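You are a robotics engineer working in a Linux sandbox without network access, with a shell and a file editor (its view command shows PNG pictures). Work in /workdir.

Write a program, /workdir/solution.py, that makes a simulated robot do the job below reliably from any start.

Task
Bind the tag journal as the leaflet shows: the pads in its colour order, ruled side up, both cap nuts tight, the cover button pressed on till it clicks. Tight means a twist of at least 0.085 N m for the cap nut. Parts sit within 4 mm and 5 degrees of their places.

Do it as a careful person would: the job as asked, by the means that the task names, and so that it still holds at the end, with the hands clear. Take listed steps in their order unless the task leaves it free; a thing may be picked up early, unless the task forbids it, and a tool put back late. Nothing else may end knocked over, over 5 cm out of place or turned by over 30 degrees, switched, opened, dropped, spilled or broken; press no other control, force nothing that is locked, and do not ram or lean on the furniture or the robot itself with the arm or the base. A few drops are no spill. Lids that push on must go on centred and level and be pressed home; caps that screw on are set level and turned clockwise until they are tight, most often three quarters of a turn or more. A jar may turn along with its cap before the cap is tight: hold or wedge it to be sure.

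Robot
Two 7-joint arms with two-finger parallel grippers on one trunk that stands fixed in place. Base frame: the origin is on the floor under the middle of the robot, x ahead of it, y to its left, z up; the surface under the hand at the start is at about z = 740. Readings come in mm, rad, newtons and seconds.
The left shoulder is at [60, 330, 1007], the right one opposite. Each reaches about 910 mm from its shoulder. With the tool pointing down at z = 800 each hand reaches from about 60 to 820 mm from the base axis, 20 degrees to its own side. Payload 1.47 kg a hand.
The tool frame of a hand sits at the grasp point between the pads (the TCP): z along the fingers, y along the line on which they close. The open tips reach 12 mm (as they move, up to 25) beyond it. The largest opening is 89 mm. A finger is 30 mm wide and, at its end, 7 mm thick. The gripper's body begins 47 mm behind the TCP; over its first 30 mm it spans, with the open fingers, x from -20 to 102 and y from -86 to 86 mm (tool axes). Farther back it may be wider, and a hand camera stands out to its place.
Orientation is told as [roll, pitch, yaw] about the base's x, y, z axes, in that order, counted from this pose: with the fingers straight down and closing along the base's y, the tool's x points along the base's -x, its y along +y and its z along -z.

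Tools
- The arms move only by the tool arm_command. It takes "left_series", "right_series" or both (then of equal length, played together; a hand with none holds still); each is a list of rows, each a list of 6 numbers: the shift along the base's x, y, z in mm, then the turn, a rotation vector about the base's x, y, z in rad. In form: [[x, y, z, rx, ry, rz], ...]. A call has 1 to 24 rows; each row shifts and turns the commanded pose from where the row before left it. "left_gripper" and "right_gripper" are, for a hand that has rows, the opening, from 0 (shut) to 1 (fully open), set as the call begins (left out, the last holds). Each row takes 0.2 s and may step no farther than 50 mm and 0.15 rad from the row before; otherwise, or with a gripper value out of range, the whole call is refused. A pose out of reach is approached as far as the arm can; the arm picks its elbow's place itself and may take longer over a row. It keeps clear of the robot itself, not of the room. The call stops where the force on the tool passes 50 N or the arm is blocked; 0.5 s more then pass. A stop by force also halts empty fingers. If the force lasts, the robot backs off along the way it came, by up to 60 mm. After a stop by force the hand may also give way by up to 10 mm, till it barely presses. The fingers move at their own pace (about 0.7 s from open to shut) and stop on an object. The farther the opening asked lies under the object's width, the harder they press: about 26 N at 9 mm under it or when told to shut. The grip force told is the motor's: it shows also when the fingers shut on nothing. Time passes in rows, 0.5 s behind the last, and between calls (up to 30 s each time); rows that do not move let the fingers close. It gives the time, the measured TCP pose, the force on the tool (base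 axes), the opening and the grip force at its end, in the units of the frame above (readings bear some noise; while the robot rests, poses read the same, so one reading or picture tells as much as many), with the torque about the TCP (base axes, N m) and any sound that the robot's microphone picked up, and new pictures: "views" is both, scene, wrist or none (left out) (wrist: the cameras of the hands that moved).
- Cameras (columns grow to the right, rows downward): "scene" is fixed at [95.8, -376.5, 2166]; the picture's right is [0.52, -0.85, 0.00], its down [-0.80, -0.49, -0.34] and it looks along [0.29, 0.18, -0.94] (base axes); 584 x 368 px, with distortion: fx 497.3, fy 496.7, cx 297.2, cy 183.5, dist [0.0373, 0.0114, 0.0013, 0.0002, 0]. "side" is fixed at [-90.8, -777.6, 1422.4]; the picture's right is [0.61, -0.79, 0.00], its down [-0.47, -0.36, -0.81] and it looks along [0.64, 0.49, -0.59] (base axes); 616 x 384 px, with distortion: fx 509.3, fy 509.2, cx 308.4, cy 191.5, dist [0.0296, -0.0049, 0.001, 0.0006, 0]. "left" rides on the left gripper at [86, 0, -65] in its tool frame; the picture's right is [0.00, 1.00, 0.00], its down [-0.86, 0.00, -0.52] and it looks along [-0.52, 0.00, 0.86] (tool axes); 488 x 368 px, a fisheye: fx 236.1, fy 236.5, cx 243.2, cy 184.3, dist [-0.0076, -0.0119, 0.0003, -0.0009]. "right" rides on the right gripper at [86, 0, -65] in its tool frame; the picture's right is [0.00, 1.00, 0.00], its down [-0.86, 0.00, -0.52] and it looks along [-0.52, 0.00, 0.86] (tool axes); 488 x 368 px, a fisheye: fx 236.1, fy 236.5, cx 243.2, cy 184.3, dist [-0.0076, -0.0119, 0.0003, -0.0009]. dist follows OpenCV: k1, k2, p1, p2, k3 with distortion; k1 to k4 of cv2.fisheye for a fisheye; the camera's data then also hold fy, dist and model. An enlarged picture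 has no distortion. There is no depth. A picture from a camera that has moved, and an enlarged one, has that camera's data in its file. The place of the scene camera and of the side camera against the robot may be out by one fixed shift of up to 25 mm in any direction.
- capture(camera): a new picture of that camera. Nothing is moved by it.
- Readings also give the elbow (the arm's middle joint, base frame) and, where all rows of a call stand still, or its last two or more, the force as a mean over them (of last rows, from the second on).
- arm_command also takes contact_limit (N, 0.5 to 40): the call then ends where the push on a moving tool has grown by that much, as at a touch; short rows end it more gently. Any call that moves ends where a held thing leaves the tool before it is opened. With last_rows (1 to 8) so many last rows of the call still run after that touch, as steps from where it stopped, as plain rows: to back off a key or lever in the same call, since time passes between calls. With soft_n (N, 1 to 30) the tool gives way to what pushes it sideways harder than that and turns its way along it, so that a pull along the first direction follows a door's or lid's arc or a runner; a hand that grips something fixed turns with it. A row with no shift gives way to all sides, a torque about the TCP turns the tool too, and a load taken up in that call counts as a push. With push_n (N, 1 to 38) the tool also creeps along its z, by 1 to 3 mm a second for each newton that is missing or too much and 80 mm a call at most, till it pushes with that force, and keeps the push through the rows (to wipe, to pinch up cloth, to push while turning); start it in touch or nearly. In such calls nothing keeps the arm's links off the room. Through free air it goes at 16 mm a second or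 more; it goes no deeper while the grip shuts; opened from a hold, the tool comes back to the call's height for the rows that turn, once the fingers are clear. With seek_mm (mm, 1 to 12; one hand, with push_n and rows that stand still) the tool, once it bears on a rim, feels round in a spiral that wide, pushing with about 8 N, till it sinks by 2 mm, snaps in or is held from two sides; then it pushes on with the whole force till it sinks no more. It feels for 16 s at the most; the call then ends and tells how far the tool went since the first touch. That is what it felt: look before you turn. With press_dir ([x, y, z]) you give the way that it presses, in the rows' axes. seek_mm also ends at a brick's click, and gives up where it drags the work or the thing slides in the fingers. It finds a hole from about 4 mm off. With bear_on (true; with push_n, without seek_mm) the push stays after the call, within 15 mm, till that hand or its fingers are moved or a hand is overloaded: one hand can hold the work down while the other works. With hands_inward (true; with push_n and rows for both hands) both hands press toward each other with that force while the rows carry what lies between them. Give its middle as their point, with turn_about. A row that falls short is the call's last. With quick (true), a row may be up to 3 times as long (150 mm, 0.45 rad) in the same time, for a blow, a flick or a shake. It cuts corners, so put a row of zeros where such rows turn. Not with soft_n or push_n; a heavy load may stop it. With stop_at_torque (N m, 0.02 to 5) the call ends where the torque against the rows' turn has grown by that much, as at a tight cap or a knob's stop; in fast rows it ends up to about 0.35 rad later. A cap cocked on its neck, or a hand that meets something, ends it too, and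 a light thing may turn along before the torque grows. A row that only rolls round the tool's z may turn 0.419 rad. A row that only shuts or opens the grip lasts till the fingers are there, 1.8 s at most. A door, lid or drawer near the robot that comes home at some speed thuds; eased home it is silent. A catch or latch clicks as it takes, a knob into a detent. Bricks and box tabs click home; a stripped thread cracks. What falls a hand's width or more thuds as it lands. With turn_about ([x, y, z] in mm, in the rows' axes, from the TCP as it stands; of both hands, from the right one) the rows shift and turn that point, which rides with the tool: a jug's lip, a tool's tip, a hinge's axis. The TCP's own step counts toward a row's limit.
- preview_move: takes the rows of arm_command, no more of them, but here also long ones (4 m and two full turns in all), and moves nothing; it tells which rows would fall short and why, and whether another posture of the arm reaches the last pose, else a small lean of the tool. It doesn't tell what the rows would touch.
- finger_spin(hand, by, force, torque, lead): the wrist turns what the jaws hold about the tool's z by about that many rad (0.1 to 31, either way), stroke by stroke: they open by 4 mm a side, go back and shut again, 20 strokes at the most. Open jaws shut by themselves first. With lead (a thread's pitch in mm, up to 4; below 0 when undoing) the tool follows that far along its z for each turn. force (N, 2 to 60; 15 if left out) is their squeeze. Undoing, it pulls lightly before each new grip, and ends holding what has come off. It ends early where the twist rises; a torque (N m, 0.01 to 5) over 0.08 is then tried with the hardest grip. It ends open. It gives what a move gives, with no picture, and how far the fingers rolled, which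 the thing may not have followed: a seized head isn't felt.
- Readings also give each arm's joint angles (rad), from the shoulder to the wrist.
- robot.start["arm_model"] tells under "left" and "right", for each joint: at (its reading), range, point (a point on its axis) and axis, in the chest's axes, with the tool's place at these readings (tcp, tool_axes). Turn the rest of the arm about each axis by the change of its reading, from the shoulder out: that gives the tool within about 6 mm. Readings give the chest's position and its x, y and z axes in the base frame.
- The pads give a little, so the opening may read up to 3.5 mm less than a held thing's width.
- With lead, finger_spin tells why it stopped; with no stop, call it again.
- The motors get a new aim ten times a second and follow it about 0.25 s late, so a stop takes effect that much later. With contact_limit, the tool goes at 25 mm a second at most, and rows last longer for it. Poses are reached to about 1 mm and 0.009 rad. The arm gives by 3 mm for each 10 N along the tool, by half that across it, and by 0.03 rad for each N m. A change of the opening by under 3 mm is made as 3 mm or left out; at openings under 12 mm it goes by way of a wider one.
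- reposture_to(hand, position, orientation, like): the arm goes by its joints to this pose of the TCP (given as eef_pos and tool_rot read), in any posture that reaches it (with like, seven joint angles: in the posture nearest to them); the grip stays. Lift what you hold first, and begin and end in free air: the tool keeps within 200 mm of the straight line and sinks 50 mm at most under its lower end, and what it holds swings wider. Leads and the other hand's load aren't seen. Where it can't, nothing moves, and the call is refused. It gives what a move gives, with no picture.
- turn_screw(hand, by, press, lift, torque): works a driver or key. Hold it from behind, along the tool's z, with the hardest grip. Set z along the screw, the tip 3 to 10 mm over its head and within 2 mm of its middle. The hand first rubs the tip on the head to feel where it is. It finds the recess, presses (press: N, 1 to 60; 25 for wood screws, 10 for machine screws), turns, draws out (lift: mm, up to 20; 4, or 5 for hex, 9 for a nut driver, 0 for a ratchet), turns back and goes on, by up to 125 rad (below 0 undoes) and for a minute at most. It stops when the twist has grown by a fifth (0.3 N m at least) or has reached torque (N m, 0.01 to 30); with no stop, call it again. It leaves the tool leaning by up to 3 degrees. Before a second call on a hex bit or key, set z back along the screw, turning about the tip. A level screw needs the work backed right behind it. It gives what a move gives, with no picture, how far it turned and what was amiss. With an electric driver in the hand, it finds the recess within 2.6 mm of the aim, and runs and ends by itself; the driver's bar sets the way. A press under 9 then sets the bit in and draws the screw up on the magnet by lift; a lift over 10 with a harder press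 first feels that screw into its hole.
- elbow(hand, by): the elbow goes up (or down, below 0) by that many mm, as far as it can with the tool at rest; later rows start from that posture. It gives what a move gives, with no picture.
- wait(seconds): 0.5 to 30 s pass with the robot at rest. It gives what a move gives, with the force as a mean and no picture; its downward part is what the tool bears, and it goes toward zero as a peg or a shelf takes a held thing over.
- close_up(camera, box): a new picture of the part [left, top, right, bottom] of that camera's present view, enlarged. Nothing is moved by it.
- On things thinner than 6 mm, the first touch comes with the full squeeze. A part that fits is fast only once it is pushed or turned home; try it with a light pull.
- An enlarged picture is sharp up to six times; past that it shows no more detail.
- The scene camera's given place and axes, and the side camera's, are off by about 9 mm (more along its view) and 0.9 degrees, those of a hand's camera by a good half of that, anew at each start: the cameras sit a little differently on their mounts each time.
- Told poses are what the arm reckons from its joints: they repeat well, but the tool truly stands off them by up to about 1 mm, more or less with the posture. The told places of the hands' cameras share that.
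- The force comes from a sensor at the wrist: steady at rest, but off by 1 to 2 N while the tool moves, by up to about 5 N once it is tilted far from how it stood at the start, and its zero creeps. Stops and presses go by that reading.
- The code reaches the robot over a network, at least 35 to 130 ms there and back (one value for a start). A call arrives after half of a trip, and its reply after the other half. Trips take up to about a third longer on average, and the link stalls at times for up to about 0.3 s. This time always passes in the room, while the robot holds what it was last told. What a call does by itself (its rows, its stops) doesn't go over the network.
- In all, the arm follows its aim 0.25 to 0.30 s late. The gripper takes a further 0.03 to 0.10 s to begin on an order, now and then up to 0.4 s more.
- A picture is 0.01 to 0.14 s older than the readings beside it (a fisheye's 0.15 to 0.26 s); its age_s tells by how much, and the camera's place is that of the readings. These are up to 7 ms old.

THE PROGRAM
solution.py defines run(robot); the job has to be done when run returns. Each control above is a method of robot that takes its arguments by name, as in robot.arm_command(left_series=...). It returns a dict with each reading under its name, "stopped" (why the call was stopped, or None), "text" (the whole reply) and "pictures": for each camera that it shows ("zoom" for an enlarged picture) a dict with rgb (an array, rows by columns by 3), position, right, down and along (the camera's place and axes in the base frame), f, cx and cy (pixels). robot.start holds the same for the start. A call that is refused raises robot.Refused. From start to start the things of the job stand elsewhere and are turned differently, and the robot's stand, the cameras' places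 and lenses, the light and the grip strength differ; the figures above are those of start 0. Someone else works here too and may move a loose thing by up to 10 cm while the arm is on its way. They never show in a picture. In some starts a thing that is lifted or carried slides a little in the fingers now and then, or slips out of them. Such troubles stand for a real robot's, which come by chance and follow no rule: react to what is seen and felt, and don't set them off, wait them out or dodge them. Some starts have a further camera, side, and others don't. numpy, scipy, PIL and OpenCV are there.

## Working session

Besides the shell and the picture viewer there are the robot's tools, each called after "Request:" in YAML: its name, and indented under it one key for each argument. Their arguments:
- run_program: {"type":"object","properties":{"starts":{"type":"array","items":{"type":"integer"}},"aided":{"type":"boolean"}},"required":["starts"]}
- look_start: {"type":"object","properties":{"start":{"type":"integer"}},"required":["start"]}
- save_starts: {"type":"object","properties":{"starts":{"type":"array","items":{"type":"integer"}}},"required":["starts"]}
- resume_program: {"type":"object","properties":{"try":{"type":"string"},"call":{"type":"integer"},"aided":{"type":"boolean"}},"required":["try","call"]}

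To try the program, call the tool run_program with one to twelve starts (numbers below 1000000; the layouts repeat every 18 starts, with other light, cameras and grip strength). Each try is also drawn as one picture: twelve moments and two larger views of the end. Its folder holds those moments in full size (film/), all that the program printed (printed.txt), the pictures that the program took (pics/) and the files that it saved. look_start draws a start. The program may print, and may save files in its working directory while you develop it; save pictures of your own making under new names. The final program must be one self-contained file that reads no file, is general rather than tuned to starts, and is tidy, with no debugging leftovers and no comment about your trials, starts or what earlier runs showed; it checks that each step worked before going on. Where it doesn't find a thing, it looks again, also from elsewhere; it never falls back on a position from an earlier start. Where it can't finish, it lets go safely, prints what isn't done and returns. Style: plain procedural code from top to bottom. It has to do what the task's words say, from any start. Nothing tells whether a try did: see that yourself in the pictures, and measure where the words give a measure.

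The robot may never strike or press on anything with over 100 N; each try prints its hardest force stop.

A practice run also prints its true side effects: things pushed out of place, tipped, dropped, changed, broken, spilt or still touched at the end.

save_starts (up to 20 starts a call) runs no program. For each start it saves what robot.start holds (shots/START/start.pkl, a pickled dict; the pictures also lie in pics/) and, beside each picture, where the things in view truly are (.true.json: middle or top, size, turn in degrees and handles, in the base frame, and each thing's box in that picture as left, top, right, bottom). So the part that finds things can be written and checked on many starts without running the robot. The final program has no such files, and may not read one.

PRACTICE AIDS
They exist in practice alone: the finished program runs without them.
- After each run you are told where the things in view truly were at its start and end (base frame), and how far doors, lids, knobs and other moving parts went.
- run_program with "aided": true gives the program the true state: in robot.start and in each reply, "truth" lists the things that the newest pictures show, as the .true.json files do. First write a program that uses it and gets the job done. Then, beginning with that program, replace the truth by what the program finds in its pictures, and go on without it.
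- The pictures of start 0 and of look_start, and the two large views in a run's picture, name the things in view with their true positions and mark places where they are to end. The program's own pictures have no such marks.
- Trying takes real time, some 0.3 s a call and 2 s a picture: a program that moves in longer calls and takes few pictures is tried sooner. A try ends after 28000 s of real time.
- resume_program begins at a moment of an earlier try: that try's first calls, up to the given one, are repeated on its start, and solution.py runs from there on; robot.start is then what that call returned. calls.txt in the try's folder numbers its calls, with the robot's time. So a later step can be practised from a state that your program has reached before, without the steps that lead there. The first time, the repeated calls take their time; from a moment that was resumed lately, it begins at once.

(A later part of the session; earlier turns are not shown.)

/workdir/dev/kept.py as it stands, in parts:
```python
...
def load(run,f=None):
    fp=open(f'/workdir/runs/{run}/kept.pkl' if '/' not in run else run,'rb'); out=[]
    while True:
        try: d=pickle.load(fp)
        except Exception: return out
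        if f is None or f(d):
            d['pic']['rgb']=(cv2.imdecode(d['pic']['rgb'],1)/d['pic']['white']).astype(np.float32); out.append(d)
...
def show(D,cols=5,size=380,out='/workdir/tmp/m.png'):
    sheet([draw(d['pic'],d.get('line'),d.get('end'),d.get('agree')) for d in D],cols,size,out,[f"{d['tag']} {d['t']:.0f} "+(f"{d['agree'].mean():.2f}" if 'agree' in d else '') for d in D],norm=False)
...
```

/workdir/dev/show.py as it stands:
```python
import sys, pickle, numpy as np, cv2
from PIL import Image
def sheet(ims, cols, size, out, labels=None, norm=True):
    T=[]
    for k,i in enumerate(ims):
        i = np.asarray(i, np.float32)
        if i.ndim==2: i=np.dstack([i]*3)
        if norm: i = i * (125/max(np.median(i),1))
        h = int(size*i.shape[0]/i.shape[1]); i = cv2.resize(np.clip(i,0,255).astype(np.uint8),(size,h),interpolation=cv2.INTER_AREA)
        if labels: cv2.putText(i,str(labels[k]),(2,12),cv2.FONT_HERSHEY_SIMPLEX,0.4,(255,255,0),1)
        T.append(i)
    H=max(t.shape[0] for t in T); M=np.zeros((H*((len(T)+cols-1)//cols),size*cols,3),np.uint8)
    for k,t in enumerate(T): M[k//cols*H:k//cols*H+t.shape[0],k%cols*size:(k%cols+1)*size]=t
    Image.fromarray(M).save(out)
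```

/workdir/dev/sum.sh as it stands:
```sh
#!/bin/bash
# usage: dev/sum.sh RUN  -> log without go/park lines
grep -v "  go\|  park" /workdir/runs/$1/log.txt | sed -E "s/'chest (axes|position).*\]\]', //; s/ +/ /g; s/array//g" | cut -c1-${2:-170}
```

Request:
run_program:
  starts: [26,27,28,29,31,51,34,35,21,43]

```text
start 26: the program ran to its end; ended at 1081 s after 477 calls; force stops 0; side effects: none; picture: runs/026_start26/film.png
truly, at the start (base frame, mm): paper pad middle [539.0, 222.0, 757.0], turned -86.0 degrees; paper pad middle [427.0, -313.0, 757.0], turned -84.0 degrees; paper pad middle [559.0, 47.0, 757.0], turned -84.0 degrees; paper pad middle [531.0, 309.0, 757.0], turned -86.0 degrees; paper pad middle [446.0, -488.0, 757.0], turned -84.0 degrees; paper pad middle [419.0, -226.0, 757.0], turned -83.0 degrees; paper pad middle [547.0, 134.0, 757.0], turned -86.0 degrees; cover board middle [436.0, -401.0, 758.0], turned -84.0 degrees; binding strip middle [737.0, 180.0, 756.0], turned -97.0 degrees; cap nut middle [841.0, 245.0, 747.0], turned 147.0 degrees; cap nut middle [648.0, -233.0, 747.0], turned 18.0 degrees; cover button middle [610.0, -195.0, 746.0], turned 167.0 degrees; back board middle [565.0, -100.0, 783.0], turned -90.0 degrees; paper rest middle [541.0, 178.0, 747.0], turned -85.0 degrees; fittings board middle [733.0, 146.0, 747.0], turned -97.0 degrees; paper rest middle [428.0, -357.0, 747.0], turned -84.0 degrees
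truly, at the end (base frame, mm): paper pad middle [566.0, -99.0, 759.0], turned -90.0 degrees; paper pad middle [567.0, -99.0, 765.0], turned -91.0 degrees; paper pad middle [566.0, -99.0, 771.0], turned -91.0 degrees; paper pad middle [566.0, -99.0, 777.0], turned -91.0 degrees; paper pad middle [567.0, -99.0, 783.0], turned -91.0 degrees; paper pad middle [566.0, -99.0, 789.0], turned -90.0 degrees; paper pad middle [567.0, -98.0, 795.0], turned -91.0 degrees; cover board middle [566.0, -99.0, 802.0], turned -91.0 degrees; binding strip middle [627.0, -99.0, 804.0], turned -91.0 degrees; cap nut middle [628.0, -82.0, 814.0], turned 130.0 degrees; cap nut middle [627.0, -118.0, 814.0], turned -42.0 degrees; cover button middle [531.0, -98.0, 808.0], turned -134.0 degrees; paper rest middle [428.0, -358.0, 747.0], turned -84.0 degrees; fittings board middle [697.0, -400.0, 743.0], turned -90.0 degrees
strip: the fingers did not close on it
The journal is bound.

start 27: the program ran to its end; ended at 997 s after 427 calls; force stops 0; side effects: none; picture: runs/026_start27/film.png
truly, at the start (base frame, mm): paper pad middle [491.0, 92.0, 757.0], turned -77.0 degrees; paper pad middle [573.0, -402.0, 757.0], turned -101.0 degrees; paper pad middle [540.0, -77.0, 757.0], turned -74.0 degrees; paper pad middle [469.0, 177.0, 757.0], turned -77.0 degrees; paper pad middle [539.0, -575.0, 757.0], turned -101.0 degrees; paper pad middle [592.0, -316.0, 757.0], turned -100.0 degrees; paper pad middle [514.0, 7.0, 757.0], turned -77.0 degrees; cover board middle [556.0, -488.0, 758.0], turned -101.0 degrees; binding strip middle [762.0, 108.0, 756.0], turned -63.0 degrees; cap nut middle [698.0, -198.0, 747.0], turned -135.0 degrees; cap nut middle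 [742.0, -156.0, 747.0], turned 163.0 degrees; cover button middle [726.0, -365.0, 746.0], turned 39.0 degrees; paper rest middle [501.0, 49.0, 747.0], turned -75.0 degrees; paper rest middle [561.0, -444.0, 747.0], turned -101.0 degrees; fittings board middle [778.0, 77.0, 747.0], turned -63.0 degrees; back board middle [565.0, -200.0, 783.0], turned -90.0 degrees
truly, at the end (base frame, mm): paper pad middle [566.0, -201.0, 759.0], turned -90.0 degrees; paper pad middle [567.0, -200.0, 765.0], turned -90.0 degrees; paper pad middle [567.0, -200.0, 771.0], turned -91.0 degrees; paper pad middle [566.0, -199.0, 777.0], turned -91.0 degrees; paper pad middle [566.0, -200.0, 783.0], turned -90.0 degrees; paper pad middle [566.0, -197.0, 789.0], turned -93.0 degrees; paper pad middle [567.0, -200.0, 795.0], turned -90.0 degrees; cover board middle [566.0, -200.0, 802.0], turned -91.0 degrees; binding strip middle [627.0, -200.0, 804.0], turned -90.0 degrees; cap nut middle [627.0, -218.0, 814.0], turned -162.0 degrees; cap nut middle [628.0, -182.0, 814.0], turned 126.0 degrees; cover button middle [531.0, -199.0, 808.0], turned 83.0 degrees; paper rest middle [561.0, -444.0, 747.0], turned -101.0 degrees; fittings board middle [697.0, -500.0, 743.0], turned -90.0 degrees
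pad 6: stopped in row 2 (right hand): the held thing left the tool
The journal is bound.

start 28: the program ran to its end; ended at 1063 s after 486 calls; force stops 0; side effects: none; picture: runs/026_start28/film.png
truly, at the start (base frame, mm): paper pad middle [541.0, 174.0, 757.0], turned -87.0 degrees; paper pad middle [463.0, -358.0, 757.0], turned -95.0 degrees; paper pad middle [558.0, -1.0, 757.0], turned -85.0 degrees; paper pad middle [534.0, 262.0, 757.0], turned -87.0 degrees; paper pad middle [449.0, -534.0, 757.0], turned -95.0 degrees; paper pad middle [472.0, -271.0, 757.0], turned -93.0 degrees; paper pad middle [548.0, 87.0, 757.0], turned -87.0 degrees; cover board middle [455.0, -446.0, 758.0], turned -95.0 degrees; binding strip middle [669.0, 184.0, 756.0], turned -95.0 degrees; cap nut middle [794.0, 95.0, 747.0], turned -79.0 degrees; cap nut middle [681.0, -290.0, 747.0], turned -100.0 degrees; cover button middle [802.0, -484.0, 746.0], turned -20.0 degrees; back board middle [565.0, -150.0, 783.0], turned -90.0 degrees; paper rest middle [543.0, 130.0, 747.0], turned -86.0 degrees; fittings board middle [666.0, 149.0, 747.0], turned -95.0 degrees; paper rest middle [456.0, -402.0, 747.0], turned -95.0 degrees
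truly, at the end (base frame, mm): paper pad middle [566.0, -148.0, 759.0], turned -90.0 degrees; paper pad middle [566.0, -149.0, 765.0], turned -90.0 degrees; paper pad middle [566.0, -148.0, 771.0], turned -91.0 degrees; paper pad middle [566.0, -148.0, 777.0], turned -91.0 degrees; paper pad middle [567.0, -148.0, 783.0], turned -91.0 degrees; paper pad middle [566.0, -148.0, 789.0], turned -91.0 degrees; paper pad middle [566.0, -147.0, 795.0], turned -91.0 degrees; cover board middle [566.0, -148.0, 802.0], turned -91.0 degrees; binding strip middle [627.0, -149.0, 804.0], turned -91.0 degrees; cap nut middle [628.0, -131.0, 814.0], turned -127.0 degrees; cap nut middle [628.0, -167.0, 814.0], turned -116.0 degrees; cover button middle [531.0, -147.0, 808.0], turned 60.0 degrees; paper rest middle [456.0, -402.0, 747.0], turned -95.0 degrees; fittings board middle [697.0, -450.0, 743.0], turned -90.0 degrees
The journal is bound.

start 29: the program ran to its end; ended at 937 s after 410 calls; force stops 0; side effects: none; picture: runs/026_start29/film.png
truly, at the start (base frame, mm): paper pad middle [508.0, 129.0, 757.0], turned -82.0 degrees; paper pad middle [583.0, -418.0, 757.0], turned -97.0 degrees; paper pad middle [541.0, -43.0, 757.0], turned -79.0 degrees; paper pad middle [493.0, 216.0, 757.0], turned -82.0 degrees; paper pad middle [562.0, -593.0, 757.0], turned -97.0 degrees; paper pad middle [595.0, -331.0, 757.0], turned -96.0 degrees; paper pad middle [522.0, 43.0, 757.0], turned -82.0 degrees; cover board middle [572.0, -506.0, 758.0], turned -97.0 degrees; binding strip middle [777.0, 126.0, 756.0], turned -118.0 degrees; cap nut middle [648.0, -112.0, 747.0], turned -140.0 degrees; cap nut middle [515.0, -714.0, 747.0], turned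 20.0 degrees; cover button middle [707.0, -287.0, 746.0], turned -30.0 degrees; back board middle [565.0, -200.0, 783.0], turned -90.0 degrees; paper rest middle [514.0, 86.0, 747.0], turned -80.0 degrees; paper rest middle [574.0, -461.0, 747.0], turned -97.0 degrees
truly, at the end (base frame, mm): paper pad middle [566.0, -198.0, 759.0], turned -91.0 degrees; paper pad middle [566.0, -198.0, 765.0], turned -90.0 degrees; paper pad middle [566.0, -198.0, 771.0], turned -90.0 degrees; paper pad middle [566.0, -198.0, 777.0], turned -90.0 degrees; paper pad middle [567.0, -198.0, 783.0], turned -90.0 degrees; paper pad middle [567.0, -198.0, 789.0], turned -90.0 degrees; paper pad middle [567.0, -198.0, 795.0], turned -90.0 degrees; cover board middle [566.0, -198.0, 802.0], turned -90.0 degrees; binding strip middle [628.0, -198.0, 804.0], turned -90.0 degrees; cap nut middle [628.0, -217.0, 814.0], turned 173.0 degrees; cap nut middle [628.0, -181.0, 814.0], turned 54.0 degrees; cover button middle [531.0, -198.0, 808.0], turned 0.0 degrees; paper rest middle [574.0, -462.0, 747.0], turned -97.0 degrees; fittings board middle [697.0, -500.0, 743.0], turned -90.0 degrees
strip: stopped in row 10 (right hand): the held thing left the tool
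The journal is bound.

start 31: the program ran to its end; ended at 490 s after 300 calls; force stops 0; side effects: none; picture: runs/026_start31/film.png
truly, at the start (base frame, mm): paper pad middle [565.0, 147.0, 757.0], turned -78.0 degrees; paper pad middle [613.0, -383.0, 757.0], turned -73.0 degrees; paper pad middle [609.0, -24.0, 757.0], turned -76.0 degrees; paper pad middle [545.0, 232.0, 757.0], turned -78.0 degrees; paper pad middle [665.0, -552.0, 757.0], turned -73.0 degrees; paper pad middle [589.0, -299.0, 757.0], turned -72.0 degrees; paper pad middle [585.0, 61.0, 757.0], turned -78.0 degrees; cover board middle [639.0, -468.0, 758.0], turned -73.0 degrees; binding strip middle [779.0, 232.0, 756.0], turned -97.0 degrees; cap nut middle [777.0, -62.0, 747.0], turned -32.0 degrees; cap nut middle [782.0, -328.0, 747.0], turned 155.0 degrees; cover button middle [823.0, -337.0, 746.0], turned 164.0 degrees; paper rest middle [574.0, 104.0, 747.0], turned -77.0 degrees; back board middle [665.0, -150.0, 783.0], turned -90.0 degrees; fittings board middle [775.0, 197.0, 747.0], turned -97.0 degrees; paper rest middle [623.0, -427.0, 747.0], turned -73.0 degrees
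truly, at the end (base frame, mm): paper pad middle [666.0, -149.0, 759.0], turned -90.0 degrees; paper pad middle [666.0, -149.0, 765.0], turned -90.0 degrees; paper pad middle [666.0, -149.0, 771.0], turned -90.0 degrees; paper pad middle [666.0, -149.0, 777.0], turned -90.0 degrees; paper pad middle [666.0, -149.0, 783.0], turned -90.0 degrees; paper pad middle [667.0, -150.0, 789.0], turned -90.0 degrees; paper pad middle [667.0, -149.0, 795.0], turned -90.0 degrees; cover board middle [663.0, -220.0, 751.0], turned -90.0 degrees; binding strip middle [779.0, 232.0, 756.0], turned -97.0 degrees; cap nut middle [777.0, -62.0, 747.0], turned -32.0 degrees; cap nut middle [782.0, -328.0, 747.0], turned 155.0 degrees; cover button middle [823.0, -337.0, 746.0], turned 164.0 degrees; paper rest middle [623.0, -427.0, 747.0], turned -73.0 degrees
pad 5: stopped in row 6 (right hand): the held thing left the tool
cover: stopped in row 4 (right hand): the held thing left the tool
cover: stopped in row 12 (right hand): the held thing left the tool
cover: it is out of reach
cover: it is out of reach
cover: it is out of reach
cover: it is out of reach
cover: it is out of reach
cover: it is out of reach
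cover: it is out of reach
Not done: cover, strip, first cap nut, second cap nut, button

start 51: the program ran to its end; ended at 1034 s after 462 calls; force stops 0; side effects: none; picture: runs/026_start51/film.png
truly, at the start (base frame, mm): paper pad middle [488.0, 114.0, 757.0], turned -110.0 degrees; paper pad middle [497.0, -419.0, 757.0], turned -110.0 degrees; paper pad middle [434.0, -54.0, 757.0], turned -108.0 degrees; paper pad middle [517.0, 197.0, 757.0], turned -110.0 degrees; paper pad middle [438.0, -585.0, 757.0], turned -110.0 degrees; paper pad middle [528.0, -337.0, 757.0], turned -108.0 degrees; paper pad middle [460.0, 31.0, 757.0], turned -110.0 degrees; cover board middle [467.0, -502.0, 758.0], turned -110.0 degrees; binding strip middle [663.0, 128.0, 756.0], turned -98.0 degrees; cap nut middle [728.0, 202.0, 747.0], turned 46.0 degrees; cap nut middle [712.0, -470.0, 753.0], turned -63.0 degrees; cover button middle [707.0, -279.0, 746.0], turned 63.0 degrees; back board middle [565.0, -200.0, 783.0], turned -90.0 degrees; paper rest middle [473.0, 73.0, 747.0], turned -109.0 degrees; fittings board middle [658.0, 94.0, 747.0], turned -98.0 degrees; paper rest middle [479.0, -460.0, 747.0], turned -110.0 degrees
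truly, at the end (base frame, mm): paper pad middle [567.0, -202.0, 759.0], turned -89.0 degrees; paper pad middle [567.0, -201.0, 765.0], turned -90.0 degrees; paper pad middle [566.0, -200.0, 771.0], turned -90.0 degrees; paper pad middle [567.0, -201.0, 777.0], turned -90.0 degrees; paper pad middle [567.0, -201.0, 783.0], turned -90.0 degrees; paper pad middle [566.0, -201.0, 789.0], turned -90.0 degrees; paper pad middle [567.0, -201.0, 795.0], turned -90.0 degrees; cover board middle [566.0, -201.0, 802.0], turned -90.0 degrees; binding strip middle [628.0, -201.0, 804.0], turned 90.0 degrees; cap nut middle [628.0, -182.0, 814.0], turned -26.0 degrees; cap nut middle [628.0, -218.0, 814.0], turned 14.0 degrees; cover button middle [531.0, -201.0, 808.0], turned 107.0 degrees; paper rest middle [479.0, -459.0, 747.0], turned -110.0 degrees; fittings board middle [688.0, -500.0, 743.0], turned -99.0 degrees
strip: it is not found
strip: stopped in row 4 (left hand): the held thing left the tool
The journal is bound.

start 34: the program ran to its end; ended at 925 s after 388 calls; force stops 0; side effects: none; picture: runs/026_start34/film.png
truly, at the start (base frame, mm): paper pad middle [427.0, 165.0, 757.0], turned -73.0 degrees; paper pad middle [515.0, -373.0, 757.0], turned -100.0 degrees; paper pad middle [486.0, -1.0, 757.0], turned -71.0 degrees; paper pad middle [400.0, 248.0, 757.0], turned -73.0 degrees; paper pad middle [485.0, -547.0, 757.0], turned -100.0 degrees; paper pad middle [532.0, -287.0, 757.0], turned -99.0 degrees; paper pad middle [455.0, 81.0, 757.0], turned -73.0 degrees; cover board middle [499.0, -460.0, 758.0], turned -100.0 degrees; binding strip middle [663.0, 189.0, 756.0], turned -93.0 degrees; cap nut middle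 [604.0, -52.0, 747.0], turned 0.0 degrees; cap nut middle [676.0, -307.0, 747.0], turned 123.0 degrees; cover button middle [829.0, -435.0, 746.0], turned 21.0 degrees; paper rest middle [440.0, 122.0, 747.0], turned -72.0 degrees; fittings board middle [661.0, 154.0, 747.0], turned -93.0 degrees; back board middle [565.0, -150.0, 783.0], turned -90.0 degrees
truly, at the end (base frame, mm): paper pad middle [566.0, -149.0, 759.0], turned -90.0 degrees; paper pad middle [566.0, -150.0, 765.0], turned -90.0 degrees; paper pad middle [566.0, -150.0, 771.0], turned -90.0 degrees; paper pad middle [566.0, -150.0, 777.0], turned -90.0 degrees; paper pad middle [566.0, -149.0, 783.0], turned -90.0 degrees; paper pad middle [566.0, -149.0, 789.0], turned -90.0 degrees; paper pad middle [566.0, -149.0, 795.0], turned -91.0 degrees; cover board middle [565.0, -149.0, 802.0], turned -90.0 degrees; binding strip middle [627.0, -149.0, 804.0], turned -90.0 degrees; cap nut middle [628.0, -132.0, 814.0], turned -68.0 degrees; cap nut middle [628.0, -168.0, 814.0], turned 111.0 degrees; cover button middle [530.0, -149.0, 808.0], turned 102.0 degrees; paper rest middle [504.0, -416.0, 747.0], turned -100.0 degrees; fittings board middle [697.0, -450.0, 743.0], turned -90.0 degrees
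The journal is bound.

start 35: the program ran to its end; ended at 910 s after 364 calls; force stops 0; side effects: none; picture: runs/026_start35/film.png
truly, at the start (base frame, mm): paper pad middle [487.0, 139.0, 757.0], turned -86.0 degrees; paper pad middle [418.0, -401.0, 757.0], turned -74.0 degrees; paper pad middle [506.0, -36.0, 757.0], turned -84.0 degrees; paper pad middle [479.0, 227.0, 757.0], turned -86.0 degrees; paper pad middle [467.0, -570.0, 757.0], turned -74.0 degrees; paper pad middle [395.0, -316.0, 757.0], turned -72.0 degrees; paper pad middle [495.0, 51.0, 757.0], turned -86.0 degrees; cover board middle [442.0, -485.0, 758.0], turned -74.0 degrees; binding strip middle [677.0, 67.0, 756.0], turned -97.0 degrees; cap nut middle [711.0, -139.0, 747.0], turned -99.0 degrees; cap nut middle [674.0, -267.0, 747.0], turned 55.0 degrees; cover button middle [583.0, -451.0, 746.0], turned 153.0 degrees; back board middle [565.0, -200.0, 783.0], turned -90.0 degrees; paper rest middle [489.0, 95.0, 747.0], turned -85.0 degrees; paper rest middle [427.0, -444.0, 747.0], turned -74.0 degrees; leaflet middle [856.0, -209.0, 873.0], turned -86.0 degrees
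truly, at the end (base frame, mm): paper pad middle [566.0, -199.0, 759.0], turned -90.0 degrees; paper pad middle [566.0, -199.0, 765.0], turned -90.0 degrees; paper pad middle [566.0, -199.0, 771.0], turned -90.0 degrees; paper pad middle [566.0, -199.0, 777.0], turned -90.0 degrees; paper pad middle [566.0, -199.0, 783.0], turned -90.0 degrees; paper pad middle [566.0, -200.0, 789.0], turned -90.0 degrees; paper pad middle [566.0, -199.0, 795.0], turned -91.0 degrees; cover board middle [565.0, -199.0, 802.0], turned -90.0 degrees; binding strip middle [627.0, -199.0, 804.0], turned 90.0 degrees; cap nut middle [628.0, -181.0, 814.0], turned 88.0 degrees; cap nut middle [628.0, -217.0, 814.0], turned 59.0 degrees; cover button middle [530.0, -199.0, 808.0], turned 167.0 degrees; paper rest middle [427.0, -444.0, 747.0], turned -74.0 degrees; fittings board middle [697.0, -500.0, 743.0], turned -90.0 degrees
The journal is bound.

start 21: the program ran to its end; ended at 978 s after 426 calls; force stops 0; side effects: none; picture: runs/026_start21/film.png
truly, at the start (base frame, mm): paper pad middle [457.0, 99.0, 757.0], turned -73.0 degrees; paper pad middle [504.0, -418.0, 757.0], turned -83.0 degrees; paper pad middle [516.0, -67.0, 757.0], turned -71.0 degrees; paper pad middle [430.0, 182.0, 757.0], turned -73.0 degrees; paper pad middle [524.0, -593.0, 757.0], turned -83.0 degrees; paper pad middle [496.0, -330.0, 757.0], turned -82.0 degrees; paper pad middle [485.0, 15.0, 757.0], turned -73.0 degrees; cover board middle [513.0, -505.0, 758.0], turned -83.0 degrees; binding strip middle [665.0, 31.0, 756.0], turned -80.0 degrees; cap nut middle [717.0, -122.0, 747.0], turned 1.0 degrees; cap nut middle [701.0, -306.0, 747.0], turned 178.0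 degrees; cover button middle [729.0, -261.0, 746.0], turned 125.0 degrees; back board middle [565.0, -200.0, 783.0], turned -90.0 degrees; paper rest middle [470.0, 56.0, 747.0], turned -72.0 degrees; paper rest middle [505.0, -462.0, 747.0], turned -83.0 degrees; fittings board middle [672.0, -4.0, 747.0], turned -80.0 degrees
truly, at the end (base frame, mm): paper pad middle [567.0, -200.0, 759.0], turned -90.0 degrees; paper pad middle [567.0, -198.0, 765.0], turned -91.0 degrees; paper pad middle [566.0, -196.0, 771.0], turned -92.0 degrees; paper pad middle [566.0, -196.0, 777.0], turned -92.0 degrees; paper pad middle [567.0, -198.0, 783.0], turned -91.0 degrees; paper pad middle [567.0, -198.0, 789.0], turned -91.0 degrees; paper pad middle [567.0, -199.0, 795.0], turned -90.0 degrees; cover board middle [566.0, -199.0, 802.0], turned -90.0 degrees; binding strip middle [628.0, -199.0, 804.0], turned -90.0 degrees; cap nut middle [628.0, -217.0, 814.0], turned -54.0 degrees; cap nut middle [628.0, -181.0, 814.0], turned 171.0 degrees; cover button middle [531.0, -199.0, 808.0], turned -4.0 degrees; paper rest middle [505.0, -462.0, 747.0], turned -83.0 degrees; fittings board middle [697.0, -500.0, 743.0], turned -90.0 degrees
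pad 1: stopped in row 5 (right hand): the held thing left the tool
pad 4: stopped in row 7 (right hand): the held thing left the tool
pad 4: something lies too close beside it
button: it does not click
The journal is bound.

start 43: the program ran to its end; ended at 896 s after 360 calls; force stops 0; side effects: none; picture: runs/026_start43/film.png
truly, at the start (base frame, mm): paper pad middle [493.0, 117.0, 757.0], turned -101.0 degrees; paper pad middle [492.0, -409.0, 757.0], turned -112.0 degrees; paper pad middle [467.0, -58.0, 757.0], turned -98.0 degrees; paper pad middle [507.0, 203.0, 757.0], turned -101.0 degrees; paper pad middle [425.0, -572.0, 757.0], turned -112.0 degrees; paper pad middle [528.0, -329.0, 757.0], turned -111.0 degrees; paper pad middle [478.0, 30.0, 757.0], turned -101.0 degrees; cover board middle [458.0, -491.0, 758.0], turned -112.0 degrees; binding strip middle [635.0, 40.0, 756.0], turned -61.0 degrees; cap nut middle [687.0, -197.0, 747.0], turned -116.0 degrees; cap nut middle [702.0, -99.0, 747.0], turned -156.0 degrees; cover button middle [668.0, -622.0, 750.0], turned -80.0 degrees; back board middle [565.0, -200.0, 783.0], turned -90.0 degrees; paper rest middle [484.0, 74.0, 747.0], turned -100.0 degrees; paper rest middle [472.0, -449.0, 747.0], turned -112.0 degrees; fittings board middle [652.0, 9.0, 747.0], turned -61.0 degrees
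truly, at the end (base frame, mm): paper pad middle [566.0, -199.0, 759.0], turned -90.0 degrees; paper pad middle [566.0, -199.0, 765.0], turned -90.0 degrees; paper pad middle [567.0, -199.0, 771.0], turned -90.0 degrees; paper pad middle [567.0, -199.0, 777.0], turned -90.0 degrees; paper pad middle [566.0, -199.0, 783.0], turned -90.0 degrees; paper pad middle [566.0, -199.0, 789.0], turned -90.0 degrees; paper pad middle [567.0, -199.0, 795.0], turned -89.0 degrees; cover board middle [566.0, -199.0, 802.0], turned -90.0 degrees; binding strip middle [628.0, -200.0, 804.0], turned -91.0 degrees; cap nut middle [628.0, -217.0, 814.0], turned 36.0 degrees; cap nut middle [628.0, -181.0, 814.0], turned -160.0 degrees; cover button middle [531.0, -199.0, 808.0], turned -145.0 degrees; paper rest middle [472.0, -449.0, 747.0], turned -112.0 degrees; fittings board middle [682.0, -544.0, 743.0], turned -80.0 degrees
button: the fingers did not close on it
The journal is bound.
```

```bash
cd /workdir; for r in 21 27; do dev/sum.sh 026_start$r 150 | grep "seated\|line up\|lower\|SETB\|in hand\|journal" | cut -c1-120 | head -44 | awk '/journal/{j=$5" "$7} /in hand/{h=$0} /line up/{l=$0} /seated/{print "J",j,"|",h,"|",l,"|",$0}' | sed 's/in hand//; s/line up/L/' | cut -c1-250; done; dev/sum.sh 026_start21 150 | sed -n '/PART button/,$p'
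```

```text
J -200.33 0. | 163  pad [ -3.32 0.08 -16.25 -0. 0.01 0. ] [ 0.28 -0.49 0.19 -0. 0.01 -0. ] [1.] | 166 L [-0.19 0.13 63.62] [ 0. -0. 0.] | 175 seated pad [ 0.21 -0.17 -1.15 0.01 -0. 0. ]
J -199.82 -0. | 194  pad [ -3.62 -0.44 -15.97 0. 0.01 -0. ] [ 0.02 -0.54 0.13 0. 0.01 -0.01] [0.98] | 196 L [ 0.03 -0.07 57.71] [ 0. -0. 0.] | 206 seated pad [ 0.58 -0.18 -1.21 0.01 -0.01 -0.01]
J -199.77 0.01 | 223  pad [ -3.62 -0.17 -16. 0. 0.01 0. ] [ 0.19 0.01 -0.53 -0. 0.01 0. ] [0.99] | 225 L [ 0.03 0.34 51.81] [-0. -0. 0.] | 235 seated pad [ 0.42 -0.01 -1.22 0. -0. -0.01]
J -199.86 0. | 304  pad [ -4.09 0.15 -21.39 0. 0.04 -0.01] [-0.82 0.21 -5.06 0. 0.04 -0.01] [1.] | 309 L [ 0.4 0.19 46. ] [ 0. 0. -0.] | 319 seated pad [-0.41 3.34 -1.52 -0.04 0.01 -0. ]
J -199.8 -0. | 340  pad [ -3.52 -0.36 -16.56 0. 0.01 -0.01] [ 0.27 -0.85 -0.38 -0. 0. -0. ] [1.] | 345 L [ 0.71 -0.32 40.47] [-0. 0. -0.] | 354 seated pad [-0.11 -0.07 -1. -0. -0. -0.01]
J -200.08 -0.01 | 395  pad [ -5.12 -0.21 -18.15 0.01 0.07 0. ] [-1.86 -0.3 -0.48 0. 0.07 0. ] [1.] | 400 L [ 0.29 0.29 34.39] [ 0. 0. -0.] | 408 seated pad [-0.02 -0.31 -1.32 0.01 -0. 0. ]
J -199.9 0. | 427  pad [ -3.52 -0.22 -16.82 -0. 0.01 -0.01] [-0.01 -0.08 0.01 -0. 0.01 -0. ] [0.98] | 430 L [ 0.14 0.3 27.81] [0. 0. 0.] | 438 seated pad [ 0.23 -0.45 -2.33 0. -0.01 0.01]
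J -200.37 0.01 | 143  pad [ -3.39 -0.79 -15.83 0. 0. -0. ] [ 0.15 -0.24 -0.14 0. 0. -0. ] [0.81] | 148 L [ 0.37 0.48 63.43] [ 0. -0. 0.] | 158 seated pad [-0.09 -0.65 -1.13 0. -0. -0. ]
J -200.87 0. | 177  pad [ -4.79 -1.14 -16.23 0. 0.01 -0. ] [-0.51 -1.79 0.21 0. 0. -0.01] [0.76] | 178 L [ 0.14 0.15 57.85] [ 0. -0. 0.] | 188 seated pad [ 0.43 -0.11 -1.31 0.01 -0.01 0. ]
J -200.8 -0. | 206  pad [ -3.44 -1.25 -16.71 0. 0. -0. ] [ 0.28 -1.12 -0.68 0. 0.01 -0. ] [0.79] | 208 L [-0.06 0.27 52.54] [ 0. -0. 0.] | 217 seated pad [ 0.84 -0.91 -1.13 0.01 0. 0. ]
J -200.89 -0. | 238  pad [ -3.02 -0.99 -16.87 0. 0.01 -0.01] [-0.09 -0.9 -0.48 0.01 0.01 -0.01] [0.87] | 239 L [-0.03 0.07 45.99] [-0. 0. -0.] | 248 seated pad [-0.18 -0.04 -1.35 0. 0.02 -0. ]
J -200.94 0. | 269  pad [ -3.51 -1.2 -16.66 0.01 0.01 -0. ] [-0.18 -0.98 -0.72 0.01 0.01 -0.01] [0.79] | 270 L [ 0.13 -0.19 38.98] [ 0. -0. -0.] | 279 seated pad [-0.02 -1.03 -1.04 0.01 0. -0.01]
J -200.96 -0. | 297  pad [ -3.42 -1.14 -20.49 0.01 0.01 -0. ] [ 0.11 -0.95 -3.88 0.01 0.01 -0.01] [0.78] | 301 L [ 0.2 -0.22 34.42] [-0. -0. 0.] | 313 seated pad [-0.42 3.81 -1.27 -0.03 0.01 -0. ]
J -199.99 0. | 344  pad [ -3.17 -1.25 -17.2 0. 0. -0. ] [ 0.06 -0.04 -0.28 -0. 0. 0. ] [0.78] | 346 L [-0.01 0.21 28.62] [0. 0. 0.] | 354 seated pad [ 0.78 -0.4 -1.51 0.01 -0. -0.01]
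892 PART button
897 pin stud [ 531.79 -199.96 806. ] 0.97 1.0
901 inspect button [ 728.7 -261.01 748. ] [([ 730.13, -261.15, 748. , 0. ])]
901 measure button [ 730.33 -262.21 747.69 0. 0. 0. ] [1.]
901 grasp button 0.29 right [ 730.33 -262.21 767.26 2.36 -0. 0. ] True
913 pick button right [ 730.33 -262.21 767.26 2.36 -0. 0. ] 0.04 21.6
923 line up [-0.16 0.26 8.81] [-0. -0. 0.]
924 lower -2.09 True
926 push {'push_n': 13} [ 531.3 -199.5 827.3 -0. -0. 0. ] ['chest position: [-0.1, -0.1, 1007.0]', 'chest axes: [[1.0, 0.0, 0.0004], [0.0, 1.0, 0.0], 
934 push {'push_n': 20, 'seek_mm': 5} [ 528.1 -201.2 827.8 -0.01 0.03 0. ] ['stopped in row 8 (right hand): it sank and bears again, or is held from t
936 push {'push_n': 30} [ 530.7 -200.5 827.3 -0.02 0.03 0. ] ['chest position: [-0.6, 0.1, 1007.2]', 'chest axes: [[1.0, 0.0, 0.0007], [0.0, 1.0, -0.0
938 pull [0.6, -0.6, 5.2]
938 SETBACK button it does not click
942 aside right [ 400. -140. 765.29 0.7 0. 0. ] 0.41
954 inspect button [ 400.82 -140.7 748. ] [([ 399.1, -137.7, 748. , 0. ])]
954 measure button [ 400.19 -139.44 746.15 0. 0. 0. ] [0.83 0.83 0.83 0.83]
954 grasp button 0.0 right [ 400.19 -139.44 767.26 0.52 -0. 0. ] True
961 pick button right [ 400.19 -139.44 767.26 0.52 -0. 0. ] -0.56 22.0
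966 line up [0.02 0.18 9.1 ] [-0. 0. -0.]
968 lower -2.2 True
970 push {'push_n': 13} [ 533. -199.7 827.2 -0. 0. -0. ] ['chest position: [-0.4, 0.0, 1007.0]', 'chest axes: [[1.0, 0.0, 0.0004], [0.0, 1.0, -0.0001]
```

```bash
cd /workdir; dev/sum.sh 026_start31 150 | sed -n '/PART cover/,$p' | grep -v "facing\|pin post" | head -22; dev/sum.sh 026_start51 150 | sed -n '/PART strip/,/PART first/p' | grep -v "facing\|pin post" | head -30;  python3 - <<'E'
import sys; sys.path.insert(0,'dev')
from kept import *
D=load('026_start31',lambda d:d['tag']=='wide' and d['part'][0]=='cover')
F=load('026_start31',lambda d:d['tag']=='fit' and d['t']>D[-1]['t']-1)
G=load('026_start51',lambda d:d['tag']=='fit' and d['depth']==5)
E=[]
for d in G:
    if not E or abs(E[-1]['t']-d['t'])>.01: E.append(d)
show([D[-1],F[-1]]+E[:3],5,330)
E
```

```text
387 PART cover
391 journal [ 728.21 -149.41 798. -0. 0. 0. ] 35.88
397 inspect cover [ 639.81 -469.06 756. ] [([ 638.67, -470.21, 756. , 0.31])]
397 measure cover [ 639.23 -468.11 756.99 0.29 -0. -0. ] [0.96]
397 grasp cover 0.05 right [ 643.05 -466.87 774.79 0.29 -0. -0. ] True
403 pick cover right [ 643.05 -466.87 774.79 0.29 -0. -0. ] 0.41 58.1
405 SETBACK cover stopped in row 4 (right hand): the held thing left the tool
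413 inspect cover [ 649.2 -394.8 756. ] [([ 639.77, -449.8 , 756. , 0.26])]
416 inspect cover [ 639.77 -449.8 756. ] [([ 638.63, -446.8 , 756. , 0.26])]
416 measure cover [ 640.44 -447.72 756.95 0.28 -0. -0. ] [0.96]
416 grasp cover 0.05 right [ 644.31 -446.54 774.73 0.28 -0. -0. ] True
422 pick cover right [ 644.31 -446.54 774.73 0.28 -0. -0. ] -0.13 58.1
425 SETBACK cover stopped in row 12 (right hand): the held thing left the tool
433 inspect cover [ 668.5 -169.8 806. ] [([ 663.21, -220.66, 756. , 0. ])]
435 inspect cover [ 663.21 -220.66 756. ] [([ 662.07, -217.66, 756. , 0. ])]
435 measure cover [ 662.42 -219.31 750. 0. 0.02 0.22] [0.87]
435 grasp cover inf left [ 658.09 -223.12 767.3 -3.14 -0.02 -0.22] False
435 SETBACK cover it is out of reach
443 inspect cover [ 662.42 -219.31 756. ] [([ 661.28, -220.45, 756. , -0.05])]
443 measure cover [ 662.74 -219.34 750.07 0. 0.01 0.21] [0.85 0.87]
443 grasp cover inf left [ 658.5 -223.07 767.42 -3.14 -0.01 -0.21] False
443 SETBACK cover it is out of reach
380 PART strip
385 journal [ 627.82 -200.96 802. 0. 0. 0. ] 36.11
398 inspect strip [662.96 125.58 756. ] [([663.53, 127.86, 756. , -0.1 ])]
400 measure strip [662.79 127.2 760.1 -0.13 0. 0.01] [0.6 0.58 0.58 0.58]
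409 inspect strip [451.46 -16.41 756. ] []
414 inspect strip [ 440.6 -445.39 756. ] []
458 inspect strip [662.24 125.89 756. ] [([662.81, 128.17, 756. , -0.16])]
460 measure strip [663.09 127.27 760.56 -0.13 0.01 0.01] [0.53 0.54 0.51 0.57]
460 SETBACK strip it is not found
472 inspect strip [662.24 125.89 756. ] [([662.81, 128.17, 756. , -0.16])]
475 measure strip [663.04 127.34 760.27 -0.13 0. -0. ] [0.58 0.59 0.58 0.49]
515 inspect strip [662.25 126.29 756. ] [([662.82, 126.86, 756. , -0.16])]
518 measure strip [662.87 127.34 760.45 -0.13 -0.03 -0. ] [0.69 0.68 0.69 0.68]
518 grasp strip 2.02 left [659.43 127.82 777.76 -0.13 -0.03 -0. ] False
525 SETBACK strip stopped in row 4 (left hand): the held thing left the tool
534 inspect strip [662.87 127.34 756. ] [([663.44, 129.63, 756. , -0.16])]
536 measure strip [664.19 129.7 759.96 -0.14 -0.06 -0.01] [0.71 0.71 0.72 0.72]
536 grasp strip 3.62 left [667.01 129.62 780.49 -0.13 0.24 -0.02] False
543 pick strip left [667.01 129.62 780.49 -0.13 0.24 -0.02] -0.29 58.0
550 aside left [580. -20. 764.99 -1.9 0.3 0. ] 2.01
562 inspect strip [580.2 -18.25 756. ] [([582.48, -19.39, 756. , 1.2 ])]
565 measure strip [580.8 -18.56 742.18 1.23 -0.01 -0.01] [0.93]
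565 grasp strip 0.07 right [579.33 -22.05 759.42 1.23 -0.01 -0.01] True
572 pick strip right [579.33 -22.05 759.42 1.23 -0.01 -0.01] -0.12 58.0
576 in hand strip [ 2.33 -0.02 -18.41 -0. 0.01 0.01] [-0.23 0.73 1.4 0. 0.02 0.01] [1.]
581 line up [ 0.94 0.1 17.86] [-0. 0. -0.01]
583 lower -1.94 True
589 inspect strip [ 627.82 -200.96 810. ] [([ 628.39, -200.39, 810. , 0. ])]
591 measure strip [ 628.37 -200.89 804.85 -0.01 -0.07 -0.02] [0.83 0.82 0.83 0.82]
591 seated strip [ 0.56 0.08 -2.15 -0.01 -0.07 -0.02]
```

View /workdir/tmp/m.png

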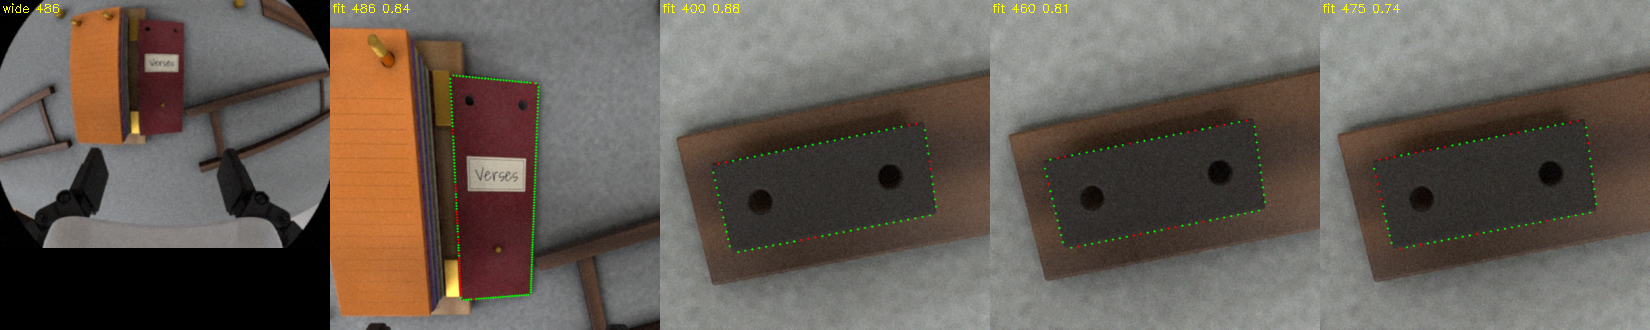

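```bash
cd /workdir; sed -n '/PART button/,$p' runs/026_start21/log.txt | sed -E "s/'chest (axes|position).*\]\]'//; s/ +/ /g; s/array//g; s/\[[-0-9. ]{30,48}\] ([0-9.]+ \[)/\1/" | awk '$1>=913 && $1<=975' | cut -c1-260 | grep -v "inspect\|measure\|park"; grep -h "push \|lower" runs/026*/log.txt | grep -B1 push | sed -E "s/'chest (axes|position).*//; s/ +/ /g" | grep -v '^--' | cut -c1-110
```

```text
913 go right [ 729.8 -263. 767.3 2.36 0. 0.01] 21.6 [-0.5, -0.5, -0.8] None []
913 pick button right [ 730.33 -262.21 767.26 2.36 -0. 0. ] 0.04 21.6
919 go right [ 531. -200. 849.4 -0. -0. 0. ] 21.6 [-0.5, -0.4, -0.9] None []
920 go right [ 531.3 -199.8 839. -0. -0. 0. ] 21.6 [-0.2, -0.3, -0.4] None []
921 go right [ 531.3 -199.8 839.1 -0. -0. 0. ] 21.6 [-0.2, -0.2, -0.4] None []
922 go right [ 532.1 -200.4 839.3 0.01 -0. 0. ] 21.6 [-0.3, -0.5, -0.5] None []
923 go right [ 531.5 -199.7 839.1 -0. -0. 0. ] 21.6 [0.0, -0.9, -0.7] None []
923 line up [-0.16 0.26 8.81] [-0. -0. 0.]
924 go right [ 531.1 -199.7 828.2 -0. -0. 0. ] 21.6 [-2.6, -1.2, -0.6] stopped in row 3 (right hand): the force on the tool changed by as much as was asked; the commanded pose now l []
924 lower -2.09 True
926 push {'push_n': 13} [ 531.3 -199.5 827.3 -0. -0. 0. ] []
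936 push {'push_n': 30} [ 530.7 -200.5 827.3 -0.02 0.03 0. ] []
938 go right [ 529.7 -200.7 827.9 -0.01 0.03 0. ] 21.6 [0.6, -0.6, 5.2] None []
938 pull [0.6, -0.6, 5.2]
938 SETBACK button it does not click
940 go right [ 397.8 -141. 785.5 0.7 -0. -0. ] 21.6 [0.1, -0.7, -0.4] None []
942 go right [ 398.7 -140.4 765.7 0.7 -0. -0. ] 21.6 [0.0, -0.5, 0.5] stopped in row 6 (right hand): the force on the tool changed by as much as was asked; the commanded pose now l []
942 aside right [ 400. -140. 765.29 0.7 0. 0. ] 0.41
943 go right [ 398.8 -140.3 765.7 0.7 0. -0. ] 21.6 [0.2, -0.2, -0.1] None []
945 go right [ 398.8 -140.2 765.7 0.7 0. -0. ] 31.6 [0.3, -0.4, -0.1] None []
946 go right [ 398.8 -140.5 875.2 0.7 0. -0. ] 31.6 [-0.2, -0.1, -0.5] None []
947 go right [ 399.1 -141. 935.2 0.7 0. -0. ] 31.6 [0.0, -0.4, -0.4] None []
954 go right [ 337.2 -172.1 829.2 0.5 0.26 0. ] 88.8 [0.7, -0.6, -0.1] None []
954 grasp button 0.0 right [ 400.19 -139.44 767.26 0.52 -0. 0. ] True
957 go right [ 400.8 -137.9 817.2 0.53 -0. -0. ] 33.6 [0.3, -0.3, -0.5] None []
960 go right [ 400.9 -139.7 766.7 0.53 -0. 0. ] 33.6 [-0.2, -0.6, -0.2] None []
961 go right [ 400.8 -139.7 767.7 0.53 -0. 0. ] 22.0 [-0.1, -0.5, -0.5] None []
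961 pick button right [ 400.19 -139.44 767.26 0.52 -0. 0. ] -0.56 22.0
964 go right [ 531.7 -200. 849.7 -0. 0. -0. ] 22.0 [0.0, -0.7, -0.5] None []
965 go right [ 531.6 -200.5 839.8 -0. 0. -0. ] 22.0 [0.1, -0.3, -0.6] None []
966 go right [ 532.1 -199.7 839.8 -0. 0. -0. ] 22.0 [0.0, -0.6, -0.6] None []
966 line up [0.02 0.18 9.1 ] [-0. 0. -0.]
968 go right [ 532.4 -199.9 828.5 -0. 0. -0. ] 22.0 [-0.8, -1.0, -1.1] stopped in row 3 (right hand): the force on the tool changed by as much as was asked; the commanded pose now l ['heard: snap']
968 lower -2.2 True
970 push {'push_n': 13} [ 533. -199.7 827.2 -0. 0. -0. ] []
971 go right [ 533. -199.7 827.2 -0. 0. -0. ] 22.0 [-6.1, -1.9, 12.9] None []
973 go right [ 533. -199.7 827.4 -0. 0. -0. ] 32.0 [-0.2, -0.5, -0.6] None []
974 go right [ 532. -199.4 868.6 -0. 0. -0. ] 32.0 [-0.1, -0.6, -0.7] None []
924 lower -2.09 True
926 push {'push_n': 13} [ 531.3 -199.5 827.3 -0. -0. 0. ] [
934 push {'push_n': 20, 'seek_mm': 5} [ 528.1 -201.2 827.8 -0.01 0.03 0. ] [
936 push {'push_n': 30} [ 530.7 -200.5 827.3 -0.02 0.03 0. ] [
968 lower -2.2 True
970 push {'push_n': 13} [ 533. -199.7 827.2 -0. 0. -0. ] [
1070 lower -0.2 True
1072 push {'push_n': 13} [531.3 -97.4 826.8 0. 0. -0. ] [
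987 lower -1.31 True
989 push {'push_n': 13} [ 532.2 -199.3 826.9 0.01 -0. 0. ] [
1052 lower 1.8 True
1054 push {'push_n': 13} [ 532. -147.5 827. -0.01 -0. 0. ] [
927 lower 0.0 True
929 push {'push_n': 13} [ 531.6 -197.8 827.4 0.01 0.01 0. ] [
914 lower -2.0 True
916 push {'push_n': 13} [ 530.7 -148.8 827. -0. -0. -0. ] [
899 lower -1.5 True
902 push {'push_n': 13} [ 530.3 -198.9 829. -0.01 -0. 0. ] [
887 lower 0.1 True
889 push {'push_n': 13} [ 531.4 -199.2 827.8 0. 0. 0. ] [
1024 lower 0.1 True
1026 push {'push_n': 13} [ 532.3 -201. 826.9 -0. 0. 0.01] [
```

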